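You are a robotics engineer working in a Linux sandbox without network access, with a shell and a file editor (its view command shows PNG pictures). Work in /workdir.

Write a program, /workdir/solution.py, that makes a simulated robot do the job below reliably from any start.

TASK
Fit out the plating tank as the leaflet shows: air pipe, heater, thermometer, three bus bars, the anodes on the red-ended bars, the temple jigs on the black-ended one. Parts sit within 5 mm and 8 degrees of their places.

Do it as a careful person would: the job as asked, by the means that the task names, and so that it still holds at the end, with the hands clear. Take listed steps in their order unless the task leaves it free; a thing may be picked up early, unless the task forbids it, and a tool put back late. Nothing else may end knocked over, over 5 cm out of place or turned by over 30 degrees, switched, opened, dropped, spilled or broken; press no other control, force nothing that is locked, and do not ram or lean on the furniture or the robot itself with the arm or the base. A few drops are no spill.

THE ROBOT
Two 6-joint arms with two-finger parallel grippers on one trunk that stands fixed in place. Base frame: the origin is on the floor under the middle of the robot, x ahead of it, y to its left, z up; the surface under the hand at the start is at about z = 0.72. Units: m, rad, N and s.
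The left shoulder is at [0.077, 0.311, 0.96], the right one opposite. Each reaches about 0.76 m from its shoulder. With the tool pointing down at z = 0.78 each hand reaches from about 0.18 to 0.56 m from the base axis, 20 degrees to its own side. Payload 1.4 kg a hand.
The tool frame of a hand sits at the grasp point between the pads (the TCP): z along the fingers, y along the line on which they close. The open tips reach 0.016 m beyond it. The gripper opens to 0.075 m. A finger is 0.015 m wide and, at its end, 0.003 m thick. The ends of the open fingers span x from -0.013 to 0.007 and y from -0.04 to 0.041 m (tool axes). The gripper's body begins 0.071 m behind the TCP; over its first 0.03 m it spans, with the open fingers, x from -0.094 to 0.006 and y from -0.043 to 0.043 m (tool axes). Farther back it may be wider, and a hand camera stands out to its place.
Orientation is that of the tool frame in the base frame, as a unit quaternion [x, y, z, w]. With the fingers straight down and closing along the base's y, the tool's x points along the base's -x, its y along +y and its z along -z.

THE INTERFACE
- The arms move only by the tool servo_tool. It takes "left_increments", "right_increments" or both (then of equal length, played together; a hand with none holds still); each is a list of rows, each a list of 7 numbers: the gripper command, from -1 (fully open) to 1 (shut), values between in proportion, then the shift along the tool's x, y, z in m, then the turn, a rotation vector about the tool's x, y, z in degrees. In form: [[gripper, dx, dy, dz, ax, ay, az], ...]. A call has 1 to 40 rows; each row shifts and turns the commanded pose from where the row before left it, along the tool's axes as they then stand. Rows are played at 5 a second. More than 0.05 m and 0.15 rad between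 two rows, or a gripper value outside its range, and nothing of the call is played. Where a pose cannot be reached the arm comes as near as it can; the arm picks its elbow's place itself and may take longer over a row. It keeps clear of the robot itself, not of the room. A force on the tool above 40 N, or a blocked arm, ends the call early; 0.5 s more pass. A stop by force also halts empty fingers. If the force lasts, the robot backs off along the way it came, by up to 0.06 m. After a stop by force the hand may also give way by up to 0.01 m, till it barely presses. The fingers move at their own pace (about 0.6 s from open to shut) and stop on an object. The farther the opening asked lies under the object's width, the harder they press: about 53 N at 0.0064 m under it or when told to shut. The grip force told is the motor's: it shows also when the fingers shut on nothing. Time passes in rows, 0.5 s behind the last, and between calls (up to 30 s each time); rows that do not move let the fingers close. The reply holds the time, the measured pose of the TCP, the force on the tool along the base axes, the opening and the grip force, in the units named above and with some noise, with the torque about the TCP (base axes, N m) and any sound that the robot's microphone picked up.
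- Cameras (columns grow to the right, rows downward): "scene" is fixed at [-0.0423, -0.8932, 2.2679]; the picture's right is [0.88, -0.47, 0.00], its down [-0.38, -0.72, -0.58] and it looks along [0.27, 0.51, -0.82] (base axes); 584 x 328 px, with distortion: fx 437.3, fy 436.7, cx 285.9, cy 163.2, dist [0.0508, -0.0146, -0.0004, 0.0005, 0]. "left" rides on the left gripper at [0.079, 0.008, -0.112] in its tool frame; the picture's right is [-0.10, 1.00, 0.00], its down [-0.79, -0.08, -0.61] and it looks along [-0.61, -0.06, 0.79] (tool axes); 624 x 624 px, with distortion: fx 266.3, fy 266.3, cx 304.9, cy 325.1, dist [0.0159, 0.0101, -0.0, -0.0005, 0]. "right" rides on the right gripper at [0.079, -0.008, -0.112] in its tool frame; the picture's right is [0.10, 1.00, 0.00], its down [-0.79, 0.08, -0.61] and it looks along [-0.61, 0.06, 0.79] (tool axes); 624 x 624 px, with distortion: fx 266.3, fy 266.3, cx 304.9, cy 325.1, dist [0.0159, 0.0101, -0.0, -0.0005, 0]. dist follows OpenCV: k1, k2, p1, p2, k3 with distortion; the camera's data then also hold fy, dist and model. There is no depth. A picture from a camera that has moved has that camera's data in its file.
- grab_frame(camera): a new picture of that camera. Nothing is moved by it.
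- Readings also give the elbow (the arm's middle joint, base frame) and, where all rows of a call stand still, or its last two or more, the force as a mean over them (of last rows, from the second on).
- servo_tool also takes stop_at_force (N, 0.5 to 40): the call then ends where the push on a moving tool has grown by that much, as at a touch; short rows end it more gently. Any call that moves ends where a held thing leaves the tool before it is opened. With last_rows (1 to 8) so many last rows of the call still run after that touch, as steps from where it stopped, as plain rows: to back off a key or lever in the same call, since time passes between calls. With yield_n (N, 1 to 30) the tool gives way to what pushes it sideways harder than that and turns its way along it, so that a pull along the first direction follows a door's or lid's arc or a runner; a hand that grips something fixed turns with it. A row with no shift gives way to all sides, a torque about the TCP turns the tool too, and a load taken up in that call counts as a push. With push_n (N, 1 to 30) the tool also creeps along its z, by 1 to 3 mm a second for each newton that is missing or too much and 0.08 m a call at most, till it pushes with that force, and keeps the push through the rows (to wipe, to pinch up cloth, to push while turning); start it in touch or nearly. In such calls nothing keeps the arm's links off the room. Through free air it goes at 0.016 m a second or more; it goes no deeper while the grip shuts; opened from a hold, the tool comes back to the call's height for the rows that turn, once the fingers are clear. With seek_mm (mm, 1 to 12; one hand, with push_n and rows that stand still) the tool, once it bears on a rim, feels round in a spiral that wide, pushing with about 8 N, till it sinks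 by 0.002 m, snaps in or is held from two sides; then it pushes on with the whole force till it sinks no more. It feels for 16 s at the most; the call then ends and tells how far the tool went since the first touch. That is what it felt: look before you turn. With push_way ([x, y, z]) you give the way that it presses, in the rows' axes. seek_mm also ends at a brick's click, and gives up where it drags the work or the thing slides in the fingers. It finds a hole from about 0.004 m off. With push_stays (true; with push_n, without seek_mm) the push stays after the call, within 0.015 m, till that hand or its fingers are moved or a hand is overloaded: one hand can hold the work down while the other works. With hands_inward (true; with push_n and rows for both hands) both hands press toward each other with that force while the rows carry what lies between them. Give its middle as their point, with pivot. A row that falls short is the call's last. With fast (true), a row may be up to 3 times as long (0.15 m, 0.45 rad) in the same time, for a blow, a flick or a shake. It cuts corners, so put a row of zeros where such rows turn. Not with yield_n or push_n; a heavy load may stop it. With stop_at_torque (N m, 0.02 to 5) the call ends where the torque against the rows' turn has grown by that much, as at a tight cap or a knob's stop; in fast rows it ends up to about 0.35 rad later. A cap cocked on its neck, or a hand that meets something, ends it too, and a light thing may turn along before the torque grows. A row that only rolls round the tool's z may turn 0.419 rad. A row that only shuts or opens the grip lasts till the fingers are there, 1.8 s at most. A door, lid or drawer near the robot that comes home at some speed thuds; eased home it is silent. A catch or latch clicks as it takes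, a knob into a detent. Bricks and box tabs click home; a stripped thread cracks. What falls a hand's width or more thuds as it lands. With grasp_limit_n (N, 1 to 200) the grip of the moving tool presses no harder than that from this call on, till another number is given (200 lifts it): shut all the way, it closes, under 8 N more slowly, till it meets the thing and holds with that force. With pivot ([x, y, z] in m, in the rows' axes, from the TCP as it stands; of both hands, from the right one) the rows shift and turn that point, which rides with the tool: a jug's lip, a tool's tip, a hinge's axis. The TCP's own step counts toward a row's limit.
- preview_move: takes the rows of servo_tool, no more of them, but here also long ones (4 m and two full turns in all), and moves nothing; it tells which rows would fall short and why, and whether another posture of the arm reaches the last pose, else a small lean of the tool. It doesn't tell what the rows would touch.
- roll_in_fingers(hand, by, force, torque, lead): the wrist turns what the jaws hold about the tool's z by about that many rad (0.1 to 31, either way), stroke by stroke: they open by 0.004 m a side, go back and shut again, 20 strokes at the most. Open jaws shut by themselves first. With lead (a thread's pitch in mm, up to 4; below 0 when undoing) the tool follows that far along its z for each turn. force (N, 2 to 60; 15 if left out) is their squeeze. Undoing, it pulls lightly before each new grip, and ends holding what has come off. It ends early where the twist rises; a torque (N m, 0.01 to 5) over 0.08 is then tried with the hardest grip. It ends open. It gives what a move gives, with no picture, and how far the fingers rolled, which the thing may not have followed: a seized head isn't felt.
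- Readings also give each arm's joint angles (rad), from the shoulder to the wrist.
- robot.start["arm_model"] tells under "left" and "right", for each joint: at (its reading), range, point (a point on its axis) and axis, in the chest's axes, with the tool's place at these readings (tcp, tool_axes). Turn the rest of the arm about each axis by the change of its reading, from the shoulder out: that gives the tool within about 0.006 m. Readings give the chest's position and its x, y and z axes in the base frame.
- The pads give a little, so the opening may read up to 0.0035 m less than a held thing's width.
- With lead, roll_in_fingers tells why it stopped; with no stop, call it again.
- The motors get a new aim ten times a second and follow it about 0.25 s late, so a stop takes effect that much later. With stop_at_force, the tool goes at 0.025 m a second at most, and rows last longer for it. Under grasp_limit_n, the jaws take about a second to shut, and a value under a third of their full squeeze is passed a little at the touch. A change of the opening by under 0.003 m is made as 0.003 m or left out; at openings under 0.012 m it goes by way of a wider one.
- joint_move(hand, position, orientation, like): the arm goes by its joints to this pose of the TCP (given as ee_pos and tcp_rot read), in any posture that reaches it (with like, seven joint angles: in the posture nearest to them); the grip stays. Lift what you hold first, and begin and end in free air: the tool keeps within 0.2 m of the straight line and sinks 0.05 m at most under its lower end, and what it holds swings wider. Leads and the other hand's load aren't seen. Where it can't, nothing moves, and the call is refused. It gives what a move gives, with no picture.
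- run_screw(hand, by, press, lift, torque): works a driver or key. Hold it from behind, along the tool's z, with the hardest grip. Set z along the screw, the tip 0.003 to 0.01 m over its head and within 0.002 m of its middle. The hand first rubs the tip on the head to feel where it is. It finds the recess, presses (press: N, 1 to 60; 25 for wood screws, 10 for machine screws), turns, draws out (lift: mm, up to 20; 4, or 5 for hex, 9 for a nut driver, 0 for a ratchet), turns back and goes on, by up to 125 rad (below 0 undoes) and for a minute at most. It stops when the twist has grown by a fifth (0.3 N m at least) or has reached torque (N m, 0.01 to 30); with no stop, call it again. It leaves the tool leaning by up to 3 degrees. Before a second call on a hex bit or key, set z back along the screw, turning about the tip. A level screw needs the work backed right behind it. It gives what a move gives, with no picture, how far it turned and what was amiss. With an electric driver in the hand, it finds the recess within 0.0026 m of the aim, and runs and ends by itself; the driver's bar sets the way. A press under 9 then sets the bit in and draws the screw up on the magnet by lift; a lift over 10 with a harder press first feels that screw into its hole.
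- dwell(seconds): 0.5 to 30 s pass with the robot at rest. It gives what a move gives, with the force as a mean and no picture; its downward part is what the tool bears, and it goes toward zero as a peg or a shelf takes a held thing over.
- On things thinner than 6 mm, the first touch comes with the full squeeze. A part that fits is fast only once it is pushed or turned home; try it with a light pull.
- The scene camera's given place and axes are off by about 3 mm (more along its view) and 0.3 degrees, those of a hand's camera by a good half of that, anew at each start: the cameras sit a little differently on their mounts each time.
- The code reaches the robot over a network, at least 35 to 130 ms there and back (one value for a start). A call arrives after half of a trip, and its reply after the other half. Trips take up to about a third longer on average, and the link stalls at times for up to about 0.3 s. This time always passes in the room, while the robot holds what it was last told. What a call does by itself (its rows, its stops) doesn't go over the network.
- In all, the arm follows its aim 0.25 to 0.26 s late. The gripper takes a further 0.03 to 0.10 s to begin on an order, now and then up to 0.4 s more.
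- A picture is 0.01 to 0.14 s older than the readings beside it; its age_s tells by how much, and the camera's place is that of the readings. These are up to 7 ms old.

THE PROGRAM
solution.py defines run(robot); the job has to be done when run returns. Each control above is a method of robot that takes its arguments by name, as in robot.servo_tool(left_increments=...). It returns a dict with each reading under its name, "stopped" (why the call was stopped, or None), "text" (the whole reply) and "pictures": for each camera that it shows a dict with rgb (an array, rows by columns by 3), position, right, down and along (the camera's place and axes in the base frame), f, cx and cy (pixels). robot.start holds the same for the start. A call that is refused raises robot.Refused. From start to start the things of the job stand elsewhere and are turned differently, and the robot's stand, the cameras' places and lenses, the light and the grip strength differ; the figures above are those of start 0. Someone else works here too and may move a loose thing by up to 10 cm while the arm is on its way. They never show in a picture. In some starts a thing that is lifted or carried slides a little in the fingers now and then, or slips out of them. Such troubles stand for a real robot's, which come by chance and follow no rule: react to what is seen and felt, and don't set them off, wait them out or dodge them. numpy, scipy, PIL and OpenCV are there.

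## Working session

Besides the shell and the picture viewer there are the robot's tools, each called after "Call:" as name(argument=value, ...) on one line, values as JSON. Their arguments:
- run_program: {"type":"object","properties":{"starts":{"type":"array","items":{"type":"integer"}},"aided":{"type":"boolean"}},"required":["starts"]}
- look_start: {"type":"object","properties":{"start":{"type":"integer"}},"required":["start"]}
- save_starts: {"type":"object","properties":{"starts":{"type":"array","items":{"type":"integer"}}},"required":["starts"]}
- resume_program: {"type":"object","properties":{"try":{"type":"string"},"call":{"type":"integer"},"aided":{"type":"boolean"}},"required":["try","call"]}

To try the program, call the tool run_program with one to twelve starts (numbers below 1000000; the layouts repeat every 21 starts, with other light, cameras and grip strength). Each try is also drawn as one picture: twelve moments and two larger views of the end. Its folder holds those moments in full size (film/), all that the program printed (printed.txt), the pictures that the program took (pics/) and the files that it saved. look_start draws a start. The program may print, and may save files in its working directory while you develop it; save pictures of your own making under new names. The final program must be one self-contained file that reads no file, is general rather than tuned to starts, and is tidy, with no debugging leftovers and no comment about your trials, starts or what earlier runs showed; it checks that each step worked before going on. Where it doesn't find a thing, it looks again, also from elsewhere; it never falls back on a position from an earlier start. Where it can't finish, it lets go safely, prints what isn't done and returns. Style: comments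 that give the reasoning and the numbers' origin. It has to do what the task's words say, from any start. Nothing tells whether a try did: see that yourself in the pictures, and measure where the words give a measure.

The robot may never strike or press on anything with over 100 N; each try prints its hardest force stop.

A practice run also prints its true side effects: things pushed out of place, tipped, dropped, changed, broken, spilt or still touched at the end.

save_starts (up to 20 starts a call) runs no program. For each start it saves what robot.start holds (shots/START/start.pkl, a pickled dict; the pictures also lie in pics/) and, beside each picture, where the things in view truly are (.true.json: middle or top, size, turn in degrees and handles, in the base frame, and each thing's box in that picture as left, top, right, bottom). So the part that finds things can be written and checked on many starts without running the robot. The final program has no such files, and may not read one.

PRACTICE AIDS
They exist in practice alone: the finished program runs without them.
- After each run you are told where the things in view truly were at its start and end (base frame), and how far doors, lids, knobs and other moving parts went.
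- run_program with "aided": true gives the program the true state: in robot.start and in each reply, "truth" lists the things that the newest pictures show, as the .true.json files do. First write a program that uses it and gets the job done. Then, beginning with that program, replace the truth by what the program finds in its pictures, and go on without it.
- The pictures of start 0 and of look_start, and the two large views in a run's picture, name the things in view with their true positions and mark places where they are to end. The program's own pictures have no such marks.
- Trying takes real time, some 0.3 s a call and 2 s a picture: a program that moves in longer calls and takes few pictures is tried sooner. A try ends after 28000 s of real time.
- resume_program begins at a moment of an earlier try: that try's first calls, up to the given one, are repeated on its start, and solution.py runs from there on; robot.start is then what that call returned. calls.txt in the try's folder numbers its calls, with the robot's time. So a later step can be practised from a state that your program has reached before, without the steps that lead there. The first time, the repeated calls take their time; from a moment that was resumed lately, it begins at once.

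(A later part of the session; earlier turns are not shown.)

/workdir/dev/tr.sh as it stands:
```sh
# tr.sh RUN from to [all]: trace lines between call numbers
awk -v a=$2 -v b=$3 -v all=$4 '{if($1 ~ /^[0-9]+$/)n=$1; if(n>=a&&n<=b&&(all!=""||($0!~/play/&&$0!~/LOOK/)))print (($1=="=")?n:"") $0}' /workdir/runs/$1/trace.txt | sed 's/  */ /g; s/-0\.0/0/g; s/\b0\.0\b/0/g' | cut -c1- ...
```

```bash
cd /workdir && for r in runs/028_*; do echo == $r; grep -E "SAY|FIND|FOUND" $r/trace.txt | grep -v "fitted out\|worst" | head -20; done; bash dev/tr.sh 028_start87 262 345 all | cut -c1-200
```

```text
== runs/028_start78
== runs/028_start79
== runs/028_start80
== runs/028_start81
== runs/028_start82
== runs/028_start83
641 SAY Trying again: the anode has slid in the fingers.
== runs/028_start84
723 SAY Trying again: the anode has fallen out of the hand.
726 FIND far left anode
736 FOUND anode [3.4 0.8 0.1][-4.7 0.2 0.1]
1036 SAY Trying again: the anode has slid in the fingers.
== runs/028_start85
== runs/028_start86
== runs/028_start87
292 SAY Trying again: the fingers did not close on the jig stand.
320 SAY Trying again: the fingers did not close on the jig stand.
351 SAY Trying again: the fingers did not close on the jig stand.
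379 SAY Trying again: the fingers did not close on the jig stand.
411 SAY Trying again: the fingers did not close on the jig stand.
442 SAY Trying again: the fingers did not close on the jig stand.
472 SAY Trying again: the fingers did not close on the jig stand.
503 SAY Trying again: the fingers did not close on the jig stand.
534 SAY Trying again: the fingers did not close on the jig stand.
565 SAY Trying again: the fingers did not close on the jig stand.
593 SAY Trying again: the fingers did not close on the jig stand.
624 SAY Trying again: the fingers did not close on the jig stand.
633 SAY Giving up: the bus bar would not go into its place.
635 SAY Not done: far red bar, black bar, near red bar, far right anode, far left anode, near right anode, near left anode, right jig, left jig.
== runs/028_start88
== runs/028_start89
 263 LOOK r tank 0.83 anode 0.67 jig s 0.70
263 = thermometer 0.65 seat[-0.5 0.1 0.4][0 0.1 -0.9] sd[0.3 0.4 0.2] grip[-0.4 0.8 -1.0][-1.3 -0.7 -0.3] true[2.5 0.6 1.3] tilt 1
 264 r play2 at [561 -178 852] miss [-0.4 0.5 1.4] [0.2 0 -0.8] trim [-1.6 1.8 0.4] F [-0 -1 0] w 42.6 
 265 r play1 at [565 -177 863] miss [3.7 1.1 2.2] [0.3 -1.0 -0.5] trim [-1.4 1.6 -0.1] F [0 0 -4] w 42.6 
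 266 r play1 at [564 -177 870] miss [2.5 1.1 0.8] [0.3 -1.0 -0.6] trim [-2.6 1.2 -1.1] F [-0 -0 -3] w 42.6 
 267 r play1 at [563 -178 879] miss [1.3 0.5 0.7] [0.3 -1.0 -0.6] trim [-3.7 0.8 -1.4] F [0 0 -4] w 42.6 
 268 r play1 at [562 -178 888] miss [0.4 -0.1 0.5] [0.3 -1.0 -0.6] trim [-4.2 0.6 -1.8] F [-0 1 -4] w 42.6 
 270 LOOK r tank 0.83 anode 0.68 jig s 0.75
270 = thermometer 0.72 seat[-0.2 0.1 0.2][0.3 -0.2 0] sd[0.4 0.4 0.2] grip[-0.1 1.2 35.0][-0.8 0.1 -1.6] true[2.4 1.0 1.6] tilt 0
 271 r play1 at [561 -178 896] miss [-1.0 -0.3 -1.8] [0.2 -0.6 -0.4] trim [-4.3 0.6 -2.1] F [6 0 -1] w 42.6 
 272 r play1 at [563 -178 908] miss [1.6 0.4 1.3] [0.3 -1.0 -0.4] trim [-4.0 0.7 -1.4] F [-0 0 -4] w 42.6 
 273 r play1 at [562 -178 917] miss [0.5 0.2 0.6] [0.3 -0.9 -0.4] trim [-4.6 0.6 -2.0] F [0 -0 -4] w 42.6 
273 PICK jig stand right az 180 tilt 25 lean 0
 274 r play38 at [487 -332 931] miss [2.8 -1.0 0.7] [-0.4 -0.5 0] trim [0 0 0] F [-2 2 2] w 21.7 
 276 LOOK r tank 0.78 jig s 0.76 bar r 0.79
276 = jig stand 0.77 grip[1.1 5.0 95.4][0.9 0 0.1] true[2.2 -0.6 0.2] tilt 0
 277 r play1 at [481 -332 873] miss [-1.4 -0.5 -0.1] [0.2 0.3 -0.3] trim [0 0 0] F [-2 -0 2] w 21.7 
 279 LOOK r tank 0.81 jig s 0.78 bar r 0.85
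279 = jig stand 0.81 grip[1.7 2.0 37.2][0.5 0.1 -0.4] true[2.4 -0.7 0.1] tilt 0
 280 r play1 at [484 -332 868] miss [2.0 -0.5 -0.7] [-0.2 -0.3 -0.1] trim [-0.1 0.6 0.5] F [-1 0 3] w 21.7 
 281 r play1 at [483 -331 864] miss [0.7 0.1 -0.3] [-0.2 -0.2 -0.1] trim [-0.9 0.8 0.8] F [0 -1 3] w 21.7 
 282 r play1 at [483 -331 860] miss [0 0.2 0.6] [-0.2 -0.2 -0.1] trim [-1.2 0.8 0.9] F [-2 -0 2] w 21.7 
 283 r play1 at [484 -331 855] miss [0.7 0.2 0] [-0.2 -0.1 -0.1] trim [-1.2 0.7 0.7] F [-1 -1 2] w 21.7 
 284 r play1 at [484 -331 850] miss [0.9 0.1 -0.5] [-0.1 -0.1 -0.1] trim [-1.5 0.6 0.7] F [-3 2 1] w 21.7 
 285 r play1 at [483 -332 845] miss [0.2 -0.4 -0.5] [-0.2 0 -0.3] trim [-1.9 0.6 0.9] F [-1 0 2] w 21.7 
 286 r play1 at [483 -332 841] miss [0.3 -0.1 0] [-0.2 -0.1 -0.1] trim [-2.0 0.7 1.1] F [-2 0 2] w 21.7 
 287 r play1 at [483 -332 836] miss [0 -0.4 0.2] [-0.2 0 -0.3] trim [-2.1 0.8 1.1] F [-0 0 3] w 21.7 
 289 LOOK r tank 0.80 jig s 0.79 bar r 0.84
289 = jig stand 0.78 grip[2.5 0.7 -0.9][0.4 -0.2 -0.4] true[2.0 -0.9 -0.9] tilt 0
 290 r play1 at [483 -331 836] miss [0.7 -0.8 0.6] [-0.2 -0.3 -0.3] trim [-1.7 1.1 1.6] F [-4 1 2] w 21.7 
 291 r play2 at [483 -331 837] miss [0.2 -0.6 0.8] [-0.2 -0.1 -0.3] trim [-1.7 1.1 1.6] F [0 -1 1] w 14.1 
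 292 r play2 at [482 -331 837] miss [0.1 -0.3 0.8] [-0.1 0.1 -0.2] trim [-1.7 1.1 1.6] F [-8 3 0] w 22.0 
292 SAY Trying again: the fingers did not close on the jig stand.
 293 r play1 at [482 -331 846] miss [0 -0.4 -0.3] [-0.1 0.1 -0.1] trim [-1.8 1.2 1.3] F [1 -0 -3] w 22.0 
 294 r play1 at [483 -330 856] miss [0.5 0.3 0.3] [0 0.1 0.1] trim [-1.8 1.4 1.4] F [2 -0 -3] w 22.0 
 295 r play1 at [483 -330 866] miss [0.3 0.7 0.6] [0 0.1 0] trim [-2.0 1.3 1.3] F [1 -1 -3] w 22.0 
 296 r play1 at [483 -331 875] miss [0.2 -0.3 0.2] [-0.1 0.1 -0.2] trim [-2.1 1.0 1.0] F [0 -1 -3] w 22.0 
 297 r play1 at [484 -331 884] miss [0.8 0.1 0.5] [0 0.1 0] trim [-2.1 1.1 1.0] F [2 -0 -3] w 22.0 
 298 r play1 at [482 -330 894] miss [-0.5 0.2 0.2] [-0.1 0.2 0] trim [-2.5 1.1 0.8] F [2 -1 -3] w 22.0 
 299 r play1 at [483 -330 903] miss [-0.1 0.7 0.1] [0 0.2 0] trim [-2.3 1.0 0.7] F [1 -2 -3] w 22.0 
 300 r play1 at [484 -331 912] miss [0.7 -0.2 0.3] [0 0.2 0] trim [-2.2 0.7 0.7] F [1 -1 -3] w 22.0 
 301 r play1 at [483 -330 922] miss [0.1 0.6 0.2] [0 0.2 0] trim [-2.5 0.8 0.5] F [1 -1 -3] w 22.0 
301 PICK jig stand right az 180 tilt 25 lean 0
 302 r play1 at [486 -331 931] miss [2.1 -0.2 0.9] [-0.3 -0.3 0] trim [0 0 0] F [-1 1 -2] w 22.0 
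 304 LOOK r tank 0.76 jig s 0.74 bar r 0.77
304 = jig stand 0.81 grip[1.8 1.7 93.9][0.2 -0.3 -0.1] true[2.3 -0.9 -0.6] tilt 0
 305 r play1 at [483 -327 876] miss [0.3 2.5 1.2] [0 0.4 0.3] trim [0 0 0] F [-1 0 2] w 22.0 
 307 LOOK r tank 0.75 jig s 0.78 bar r 0.86
307 = jig stand 0.81 grip[-1.3 1.1 38.1][0.2 -0.2 0.3] true[2.4 -0.9 -0.4] tilt 0
 308 r play1 at [485 -329 869] miss [2.2 1.0 -0.1] [-0.2 -0.1 0.3] trim [-0.4 -0.5 0.4] F [-1 1 3] w 22.0 
 309 r play1 at [484 -330 864] miss [1.4 -0.2 -0.4] [-0.1 -0.1 0.3] trim [-1.3 -0.9 0.5] F [0 0 2] w 22.0 
 310 r play1 at [484 -331 861] miss [1.0 -0.7 0.5] [-0.3 -0.4 0.3] trim [-1.9 -0.8 0.6] F [-0 -0 2] w 22.0 
 311 r play1 at [483 -331 856] miss [-0.1 -1.1 0.1] [-0.3 -0.2 0.1] trim [-2.3 -0.5 0.4] F [-0 0 3] w 22.0 
 312 r play1 at [483 -331 851] miss [0.2 -0.7 0] [-0.3 -0.4 0.3] trim [-2.2 0 0.4] F [-2 1 3] w 22.0 
 313 r play1 at [483 -331 846] miss [0.1 -0.6 -0.2] [-0.3 -0.3 0.3] trim [-2.3 0.3 0.4] F [-1 1 1] w 22.0 
 314 r play1 at [483 -331 841] miss [0.5 -0.6 -0.4] [-0.3 -0.2 0.3] trim [-2.3 0.5 0.5] F [-1 1 3] w 22.0 
 315 r play1 at [483 -331 838] miss [0.4 -0.4 0.8] [-0.3 -0.4 0.3] trim [-2.5 0.8 0.7] F [-1 -0 1] w 22.0 
 317 LOOK r tank 0.72 jig s 0.80 bar r 0.84
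317 = jig stand 0.78 grip[0 0.9 0.9][0.7 -0.2 0.5] true[2.4 -0.9 -0.4] tilt 0
 318 r play1 at [482 -330 835] miss [-0.7 0.8 -0.9] [-0.2 -0.4 0.3] trim [-2.4 1.1 0.7] F [3 -1 1] w 22.0 
 319 r play2 at [482 -331 835] miss [0 0.4 -0.7] [-0.1 -0.5 0.3] trim [-2.4 1.1 0.7] F [-9 5 -1] w 13.7 
 320 r play2 at [482 -331 836] miss [-0.1 0.7 -0.6] [-0.1 -0.5 0.3] trim [-2.4 1.1 0.7] F [-1 0 1] w 21.7 
320 SAY Trying again: the fingers did not close on the jig stand.
 321 r play1 at [482 -330 847] miss [-0.7 1.0 1.3] [0 -0.1 0.2] trim [-2.3 0.9 1.0] F [1 -0 -2] w 21.7 
 322 r play1 at [483 -331 856] miss [0.1 -0.2 0.8] [0 0 0.2] trim [-2.0 0.5 0.4] F [2 -0 -4] w 21.7 
 323 r play1 at [482 -330 866] miss [-0.8 0.9 0.4] [0 0 0.3] trim [-2.1 0.5 0.1] F [0 0 -3] w 21.7 
 324 r play1 at [482 -330 875] miss [-1.1 0 -0.2] [0 0 0.1] trim [-1.7 0.2 0] F [2 0 -3] w 21.7 
 325 r play1 at [482 -330 885] miss [-1.0 0.7 0.7] [0 0 0.5] trim [-1.3 0.2 0] F [1 0 -3] w 21.7 
 326 r play1 at [483 -330 895] miss [0.1 0.1 0.6] [-0.2 -0.5 0.3] trim [-0.9 -0.1 -0.3] F [1 -0 -4] w 21.7 
 327 r play1 at [483 -331 904] miss [0.6 -0.4 0] [-0.2 -0.5 0.3] trim [-0.9 -0.1 -0.5] F [1 0 -3] w 21.7 
 328 r play1 at [482 -330 914] miss [-0.6 0.2 -0.4] [-0.1 -0.3 0.2] trim [-1.2 0 -0.5] F [1 -0 -3] w 21.7 
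 329 r play1 at [483 -330 924] miss [-0.2 0.5 -0.1] [-0.2 -0.4 0.4] trim [-1.0 0 -0.3] F [2 0 -2] w 21.7 
329 PICK jig stand right az 180 tilt 25 lean 0
 330 r play2 at [484 -332 930] miss [0.7 -1.4 0.2] [-0.1 -0.3 0] trim [0 0 0] F [-9 4 -2] w 21.7 
 332 LOOK r tank 0.79 jig s 0.72 bar r 0.79
332 = jig stand 0.79 grip[1.1 0.4 94.2][0.3 -0.2 0.3] true[1.5 -0.8 -0.4] tilt 0
 333 r play1 at [480 -334 876] miss [-2.5 -2.0 1.7] [0.2 0.8 -0.3] trim [0 0 0] F [-1 1 2] w 21.7 
 335 LOOK r tank 0.74 jig s 0.73 bar r 0.87
335 = jig stand 0.79 grip[4.0 0.4 38.6][0.1 -0.1 -0.3] true[1.6 -0.7 -0.3] tilt 0
 336 r play1 at [485 -334 870] miss [2.6 -2.1 -0.1] [-0.3 -0.5 -0.3] trim [-0.1 1.2 -0.2] F [-1 -0 2] w 21.7 
 337 r play1 at [485 -332 864] miss [2.3 -0.4 -0.5] [-0.4 -0.6 -0.2] trim [-1.2 2.0 -0.1] F [-1 -1 2] w 21.7 
 338 r play1 at [484 -331 860] miss [1.8 0.8 -0.3] [-0.4 -0.6 0] trim [-2.1 2.2 0.1] F [-1 -1 2] w 21.7 
 339 r play1 at [483 -330 855] miss [0.1 1.0 -0.7] [-0.4 -0.6 -0.1] trim [-2.9 1.9 0.2] F [-1 0 2] w 21.7 
 340 r play1 at [483 -331 851] miss [0.8 0.6 0.1] [-0.4 -0.6 -0.1] trim [-2.9 1.5 0.5] F [-1 1 3] w 21.7 
 341 r play1 at [483 -331 846] miss [0.1 0.2 0.3] [-0.4 -0.6 -0.3] trim [-3.3 1.3 0.5] F [-2 0 2] w 21.7 
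 342 r play1 at [483 -331 842] miss [0.3 0.7 0.3] [-0.4 -0.6 -0.1] trim [-3.4 1.2 0.4] F [-1 -0 3] w 21.7 
 343 r play1 at [482 -331 836] miss [-0.3 0.6 -0.2] [-0.5 -0.6 -0.3] trim [-3.5 1.0 0.3] F [-1 1 2] w 21.7 
 345 LOOK r tank 0.79 jig s 0.77 bar r 0.85
345 = jig stand 0.76 grip[1.4 1.3 -0.1][0.8 -0.3 -0.3] true[1.6 -0.7 -0.3] tilt 0
```

```bash
cd /workdir && ls runs | tail -30 && wc -l src/*.py && grep -E "SAY|FIND|FOUND" runs/028_start87/trace.txt | head -40
```

```text
026_start58
026_start59
026_start60
026_start61
026_start62
026_start63
027_start58
027_start64
027_start65
027_start67
027_start68
027_start69
027_start71
027_start72
027_start73
027_start74
027_start75
027_start77
028_start78
028_start79
028_start80
028_start81
028_start82
028_start83
028_start84
028_start85
028_start86
028_start87
028_start88
028_start89
  224 src/10_geometry.py
  126 src/20_models.py
   68 src/25_kinds.py
  234 src/30_vision.py
   72 src/40_linkage.py
  171 src/50_belief.py
  166 src/55_arm.py
  304 src/60_scene.py
   81 src/65_hunt.py
  121 src/70_planner.py
  368 src/80_job.py
 1935 total
292 SAY Trying again: the fingers did not close on the jig stand.
320 SAY Trying again: the fingers did not close on the jig stand.
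351 SAY Trying again: the fingers did not close on the jig stand.
379 SAY Trying again: the fingers did not close on the jig stand.
411 SAY Trying again: the fingers did not close on the jig stand.
442 SAY Trying again: the fingers did not close on the jig stand.
472 SAY Trying again: the fingers did not close on the jig stand.
503 SAY Trying again: the fingers did not close on the jig stand.
534 SAY Trying again: the fingers did not close on the jig stand.
565 SAY Trying again: the fingers did not close on the jig stand.
593 SAY Trying again: the fingers did not close on the jig stand.
624 SAY Trying again: the fingers did not close on the jig stand.
633 SAY Giving up: the bus bar would not go into its place.
635 SAY Not done: far red bar, black bar, near red bar, far right anode, far left anode, near right anode, near left anode, right jig, left jig.
636 SAY worst 297.2 mm; moved plati 0/0, heate 0/0, jig s 3/-2; calls 636
```

```bash
cd /workdir && cat src/80_job.py
```

```text
# -------------------------------------------------------------------- the job

PARKED = {"left": hand_at((320, 420, 1030), 0, 15), "right": hand_at((320, -420, 1030), 0, 15)}
LOOKOUTS = {"left": [hand_at((370, 220, 1050), 0, 12), hand_at((430, 100, 1030), -25, 25),
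                     hand_at((370, 330, 1050), -15, 12)],
            "right": [hand_at((370, -250, 1050), 0, 12), hand_at((430, -130, 1020), 25, 25),
                      hand_at((370, -380, 1050), 10, 12)]}
HOVER = 0.93  # a hand this high clears everything on the table by 30 mm

# A part, its seat, a name for the step, and free seats where it can wait for a new grip.
Step = collections.namedtuple("Step", "part seat name spare_seats", defaults=[()])


class Job:
    def __init__(self, robot):
        self.belief = Belief()
        self.arms = self.left, self.right = [Arm(robot, self.belief, side) for side in ("left", "right")]
        self.scene = Scene(self.belief, self.arms)
        self.planner = Planner(self.scene)
        self.busy = self.left  # the arm that moved last
        self.view, self.supports = None, {}  # the last picture, and the share of each fixture's edges found in it
        self.needed = SEEN  # a fixture with a lower share is looked for afresh

    # -- looking

    def look(self, arm, without=None):
        """Take a picture and measure what it shows, but for a part that is to be measured by itself."""
        self.view = arm.picture()
        self.supports = self.scene.anchor(self.view, arm.camera, (arm.held, without))

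    def lookouts(self):
        """Look from one lookout after the other, with each hand in turn and the busy one first."""
        for number, arm in itertools.product(range(3), sorted(self.arms, key=lambda arm: arm is not self.busy)):
            self.travel(arm, LOOKOUTS[arm.side][number])
            self.look(arm)
            yield number, arm

    def survey(self):
        """Find everything. Two pictures with each hand also teach the belief that arm's errors."""
        scene = self.scene
        near = {self.left: [scene.tank, scene.anode_stand, scene.holder],
                self.right: [scene.tank, scene.rest, scene.jig_stand, scene.pipe]}
        for number, arm in self.lookouts():
            for thing in scene.fixtures + [scene.pipe]:
                if thing.lost and (number or thing in near[arm]):
                    scene.search_table(self.view, arm.camera, thing)
            if scene.rest.located and scene.bars[0].shape is BAR:
                scene.tell_bars_apart(self.view, arm.camera)
            if number and arm is self.right and all(t.located and t.shape is not BAR for t in scene.things):
                return
        raise Stuck("not to be made out: " + ", ".join(t.name for t in scene.things if t.lost or t.shape is BAR))

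    def find_fixture(self, fixture):
        expected = fixture.pose
        for _, arm in self.lookouts():
            self.scene.search_table(self.view, arm.camera, fixture)
            if fixture.located:
                if distance(fixture.pose, expected) < 5 * MM:  # a false alarm: the view at work must be a poor one
                    self.needed -= 0.1
                return
        raise Stuck("the %s is not to be seen" % fixture.name)

    def vantages(self, spot):
        """Hand poses from which a camera looks steeply down on the spot, from three sides with each hand."""
        for arm in sorted(self.arms, key=lambda arm: arm is not self.busy):
            shoulder, way = arm.linkage.base[:2], spot[:2] - arm.linkage.base[:2]
            point = shoulder + unit(way) * min(np.linalg.norm(way), 0.5)
            for roll in (-75, 0, 75) if np.linalg.norm(way) < 0.7 else ():
                yield arm, hand_at((*point / MM, HOVER / MM + 10), np.degrees(np.arctan2(*way[::-1])), 20) @ turn("z", roll)

    def find_part(self, step):
        """Look from several sides for a part that has fallen or is not where it was."""
        hunt = Hunt(self.scene, step.part, [step.seat, *self.free_seats(step)])
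        for arm, tool in self.vantages(hunt.spot):
            arm.grip = -1.0
            self.travel(arm, tool)
            self.look(arm)
            hunt.add(self.view, arm.camera)
        if not (hunt.views and (hunt.search(0.1, SEEN) or hunt.search(0.22, SEEN - 0.06))):
            raise Stuck("the %s is not to be seen" % step.part.name)

    def check_source(self, arm, part):
        """Look at a part that is about to be taken."""
        expected, fixture = part.pose, part.parent
        self.look(arm, part)
        if not self.scene.observe_resting(self.view, arm.camera, part):
            fixture_gone = self.supports.get(fixture, 1) < self.needed
            (fixture if fixture_gone else part).lost = True
            raise Trouble("the %s is not where it was" % part.name)
        if distance(part.pose, expected) > 12 * MM or angle_between(part.pose, expected) > 8:
            raise Trouble("the %s has been moved" % part.name)

    def check_hold(self, arm):
        """Look at the part in the hand, which may have slid or fallen out."""
        part, expected = arm.held, arm.held.value
        self.look(arm)
        if arm.opening < 2:
            raise Trouble("the %s has fallen out of the hand" % part.name)
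        if not self.scene.observe_held(self.view, arm):
            raise Trouble("the %s cannot be made out in the hand" % part.name)
        if distance(part.value, expected) > 6 * MM or angle_between(part.value, expected) > 5:
            raise Trouble("the %s has slid in the fingers" % part.name)

    def check_seat(self, arm, seat):
        """Look at the part in the hand and at where it is going."""
        expected = seat.pose
        self.check_hold(arm)
        if self.supports.get(seat.fixture, 1) < self.needed:
            seat.fixture.lost = True
            raise Trouble("the %s is not where it was" % seat.fixture.name)
        if distance(seat.pose, expected) > 12 * MM:
            raise Trouble("the %s has been moved" % seat.fixture.name)

    # -- moving

    def travel(self, arm, goal):
        """Through free air, with the other hand out of the way."""
        other = self.left if arm is self.right else self.right
        if goal is not PARKED[arm.side] and distance(other.hand.pose, PARKED[other.side]) > 40 * MM:
            self.travel(other, PARKED[other.side])
        self.busy = arm
        if not arm.in_step:
            arm.get_in_step()
        arm.go(self.planner.route(arm, goal))

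    def withdraw(self, arm):
        """Straight up, until the hand and its load are above the rest or the arm's reach ends."""
        if arm.held and arm.opening < 2:  # shut fingers: the part has fallen out
            arm.held.hand_to(self.scene.table)
            arm.held.lost, arm.held = True, None
        here = arm.hand.pose
        lowest = apply(arm.held.pose, arm.held.shape.corners)[:, 2].min() if arm.held else here[2, 3] - 0.06
        heights = [h for h in range(8, int((0.865 - lowest) / MM), 4) if arm.links.margin(raised(here, h)) > 3 * MM]
        if heights:
            arm.creep(here, raised(here, heights[-1]), arm.FINGERTIPS, 10)

    # -- one part

    def close_on(self, part, plan):
        arm, kind = plan.arm, part.kind

        def grasp(height=0):
            return raised(part.pose @ turn("x", plan.skew) @ plan.grip, height)

        arm.grip = 1 - kind.opening / 37.5
        self.travel(arm, grasp(max(45, (HOVER - grasp()[2, 3]) / MM)))
        self.check_source(arm, part)
        arm.go([grasp(38)])
        self.check_source(arm, part)
        free = arm.creep(grasp(38), grasp(), arm.FINGERTIPS, 5)
        self.check_source(arm, part)
        if free:
            arm.settle(grasp(), arm.FINGERTIPS, 1.5)
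        elif distance(arm.hand.pose, grasp()) > 5 * MM:
            raise Trouble("something is in the fingers' way")
        arm.open_to(0)
        if not kind.width - 3.5 < arm.opening < kind.width + 1.5:
            arm.open_to(kind.opening)
            raise Trouble("the fingers did not close on the %s" % part.name)

    def pick(self, part, plan):
        arm, kind = plan.arm, part.kind
        self.close_on(part, plan)
        self.scene.take(arm, part, plan)
        self.check_hold(arm)
        poses, steps = self.planner.way_out(part, part)
        way = [M @ inv(part.value) for M in poses]
        tips = apply(part.value, kind.tips)
        if not all(arm.creep(*leg, tips, step) for *leg, step in zip(way, way[1:], steps)) and arm.opening > 2:
            arm.creep(arm.hand.pose, way[0], tips, 3)  # pulling on would take its fixture along
            self.release(arm, part.seat)
            raise Trouble("the %s does not come free" % part.name)
        arm.links.shake(size=2)
        part.loosen(slack(0.5, 0.2, 0.5, 0.5, 1, 0.5), inv(part.value))
        self.check_hold(arm)

    def lower(self, plan, passed):
        """Bring the part down into its seat, with a look at each stop. The stops are noted in passed."""
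        arm, seat, part = plan.arm, plan.seat, plan.arm.held
        kind, last = part.kind, len(part.kind.way_in) - 1

        def tool(stop):
            # The way starts 12 mm early, for the trims to settle, and ends a little below the seat.
            extra = {-1: 12, last: -1.5}.get(stop, 0)
            return raised(poses_in(seat, kind, plan.lean)[max(stop, 0)] @ inv(part.value), extra)

        self.travel(arm, tool(-1))
        part.loosen(slack(0.3, 0.1, 0.3, 0.3, 0.5, 0.3), inv(part.value))
        for stop in range(last + 1):
            self.check_seat(arm, seat)
            passed.append(arm.hand.pose)
            if not arm.creep(tool(stop - 1), tool(stop), apply(part.value, kind.tips), kind.way_in[stop][3]):
                break
        self.check_seat(arm, seat)
        seated = apply(poses_in(seat, kind, plan.lean)[last], kind.tips)
        if (apply(part.pose, kind.tips) - seated)[:, 2].max() > 3.5 * MM:
            raise Trouble("the %s is held up on its way in" % part.name)

    def put(self, plan):
        arm, seat, part, passed = plan.arm, plan.seat, plan.arm.held, []
        try:
            self.lower(plan, passed)
        except Trouble:
            for tool in passed[:0:-1]:  # back out the way it came in
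                if arm.opening > 2 and tool[2, 3] > arm.hand.pose[2, 3] + 2 * MM:
                    arm.creep(arm.hand.pose, tool, apply(part.value, part.kind.tips), 8)
            raise
        self.release(arm, seat)

    def release(self, arm, seat):
        part = arm.held
        arm.open_to(part.kind.opening)
        self.scene.leave(arm, seat)
        arm.creep(arm.hand.pose, raised(arm.hand.pose, 36), arm.FINGERTIPS, 12)
        self.look(arm, part)
        part.lost = not self.scene.observe_resting(self.view, arm.camera, part)

    def make_room(self, step):
        """A bar sticks out of the tank by 26 mm, and a stand may be closer than that: draw it away.

        The soft arm gives up to 25 mm before a loaded stand slides, so each pull is longer than the last."""
        scene, tank = self.scene, self.scene.tank.pose
        for stand, way in itertools.product((scene.anode_stand, scene.jig_stand), (18, 26, 34, 42)):
            if clearance([(step.part.shape, step.seat.pose)], [(stand.shape, stand.pose)]) < 3 * MM:
                pull = pose(p=way * MM * tank[:3, 0] * np.sign((inv(tank) @ stand.pose)[0, 3]))
                plan = self.planner.transfer(stand, Seat(scene.table, 0, 0, 0, pull @ stand.pose), stand)
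                if plan:
                    self.close_on(stand, plan)
                    arm = plan.arm
                    arm.play([arm.aim_at(raised(pull @ arm.hand.pose, 5))], 4)  # lifting eases the friction
                    arm.play([arm.aim_at(arm.hand.pose)], 4)
                    arm.open_to(stand.kind.opening)
                    self.withdraw(arm)
                    stand.lost = True
                    self.find_fixture(stand)

    def free_seats(self, step):
        """The seats where this part could wait for a new grip."""
        part = step.part
        return [seat for seat in (*step.spare_seats, part.home) if not part.sits_in(seat)
                and clearance([(part.shape, raised(seat.pose, 2))], self.scene.shapes([part, seat.fixture])) > -2 * MM]

    def plan(self, step):
        """Straight to the seat, unless it is clearly easier by way of a free place, with a new grip there."""
        part, transfer = step.part, self.planner.transfer
        direct = transfer(part, step.seat, part)
        options = [(direct.cost, direct)] if direct else []
        for seat in self.free_seats(step):
            legs = transfer(part, seat, part), transfer(part, step.seat, seat)
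            if all(legs):
                options.append((max(leg.cost for leg in legs) + 2, legs[0]))
        if not options:
            part.lost = part.parent.lost = True  # they may have been measured wrongly
            raise Trouble("no hand reaches with the %s" % part.name)
        return min(options, key=lambda option: option[0])[1]

    def replan(self, step, goal):
        """For a part that is in the hand already: on to its goal if that is still in reach."""
        part, goals = step.part, [goal, *self.free_seats(step)]
        # A part that has slid toward the fingertips goes back for a new grip, if that is the shorter way.
        if distance(inv(part.value), inv(self.busy.first_hold)) > 6 * MM:
            if distance(part.pose, part.seat.pose) < distance(part.pose, goal.pose):
                goals.insert(0, part.seat)
        for seat in goals:
            plan = self.planner.transfer(part, seat)
            if plan:
                return plan
        raise Stuck("the %s cannot be set down as it is held" % part.name)

    def install(self, step):
        """Bring a part to its seat, taking up again from wherever something went wrong."""
        part, plan, self.needed = step.part, None, SEEN
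        for _ in range(12):
            try:
                for fixture in self.scene.fixtures:
                    if fixture.lost:
                        self.find_fixture(fixture)
                if part.lost:
                    self.find_part(step)
                if part.sits_in(step.seat):
                    return
                if self.busy.held:
                    plan = self.replan(step, plan.seat)
                else:
                    self.make_room(step)
                    plan = self.plan(step)
                    self.pick(part, plan)
                self.put(plan)
            except Trouble as trouble:
                print("Trying again: %s." % trouble)
            self.withdraw(self.busy)
        raise Stuck("the %s would not go into its place" % part.name)

    # -- the whole

    def steps(self):
        """The leaflet's steps in order. Places are in the tank's frame, from the leaflet's plan view."""
        scene, tank = self.scene, self.scene.tank
        far, near, black = sorted(scene.bars, key=lambda bar: bar.shape is BLACK_BAR)
        # The far anodes go first, so that no hand has to reach over a hung one. Only the left
        # hand may reach the anodes' stand and only the right one their places: they can
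        # change hands at the near left place, which is filled last.
        places = [(far, 50, "far right"), (far, -50, "far left"), (near, 50, "near right"), (near, -50, "near left")]
        return [Step(scene.pipe, Seat(tank, 0, 0, 7.8), "air pipe"),
                Step(scene.heater, Seat(tank, -111, 26, 118), "heater"),
                Step(scene.thermometer, Seat(tank, 111, 26, 118), "thermometer"),
                Step(far, Seat(tank, 0, 48, 117.7), "far red bar"),
                Step(black, Seat(tank, 0, 0, 117.7), "black bar"),
                Step(near, Seat(tank, 0, -48, 117.7), "near red bar"),
                *[Step(anode, BarSeat(tank, bar, u), name + " anode", (BarSeat(tank, near, -50),))
                  for anode, (bar, u, name) in zip(scene.anodes, places)],
                Step(scene.jigs[0], BarSeat(tank, black, 60), "right jig"),
                Step(scene.jigs[1], BarSeat(tank, black, -60), "left jig")]

    def audit(self, steps):
        """Look these steps over from both sides, and mend them: a later one may have knocked a part out of place."""
        seen = set()
        for arm in self.arms:
            self.travel(arm, LOOKOUTS[arm.side][1])
            self.look(arm)
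            seen |= {step for step in steps if self.scene.observe_resting(self.view, arm.camera, step.part)}
        for step in steps:
            step.part.lost = step not in seen
            self.install(step)

    def fit_out(self):
        self.survey()
        pipe, *steps = self.steps()
        rods, bars, hooks = steps[:2], steps[2:5], steps[5:]
        for step in [pipe] + rods + bars:
            self.install(step)
        self.audit(bars)  # while nothing hangs on them yet
        for step in hooks:
            self.install(step)
        self.audit(rods + hooks)

    def let_go(self, arm):
        """Put the part back where it came from; failing that, lower it until it rests on something."""
        plan = self.planner.transfer(arm.held, arm.held.seat)
        with contextlib.suppress(Trouble):
            if plan:
                self.put(plan)
        if arm.held:
            part, here = arm.held, arm.hand.pose
            height = apply(part.pose, part.shape.corners)[:, 2].min() - TABLE
            arm.creep(here, raised(here, -height / MM), arm.FINGERTIPS, 5)
            arm.open_to(part.kind.opening)
            part.hand_to(self.scene.table)
            arm.held = None
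        self.withdraw(arm)

    def finish(self):
        """Empty and park the hands, and say what is left to do."""
        if self.busy.held:
            self.let_go(self.busy)
        with contextlib.suppress(Trouble):
            self.travel(self.busy, PARKED[self.busy.side])
        left_over = [step.name for step in self.steps() if not step.part.sits_in(step.seat)]
        print("Not done: %s." % ", ".join(left_over) if left_over else "The tank is fitted out.")


def run(robot):
    job = Job(robot)
    try:
        job.fit_out()
    except Exception as reason:  # whatever it is, the hands must let go safely
        print("Giving up: %s." % reason)
    job.finish()
```

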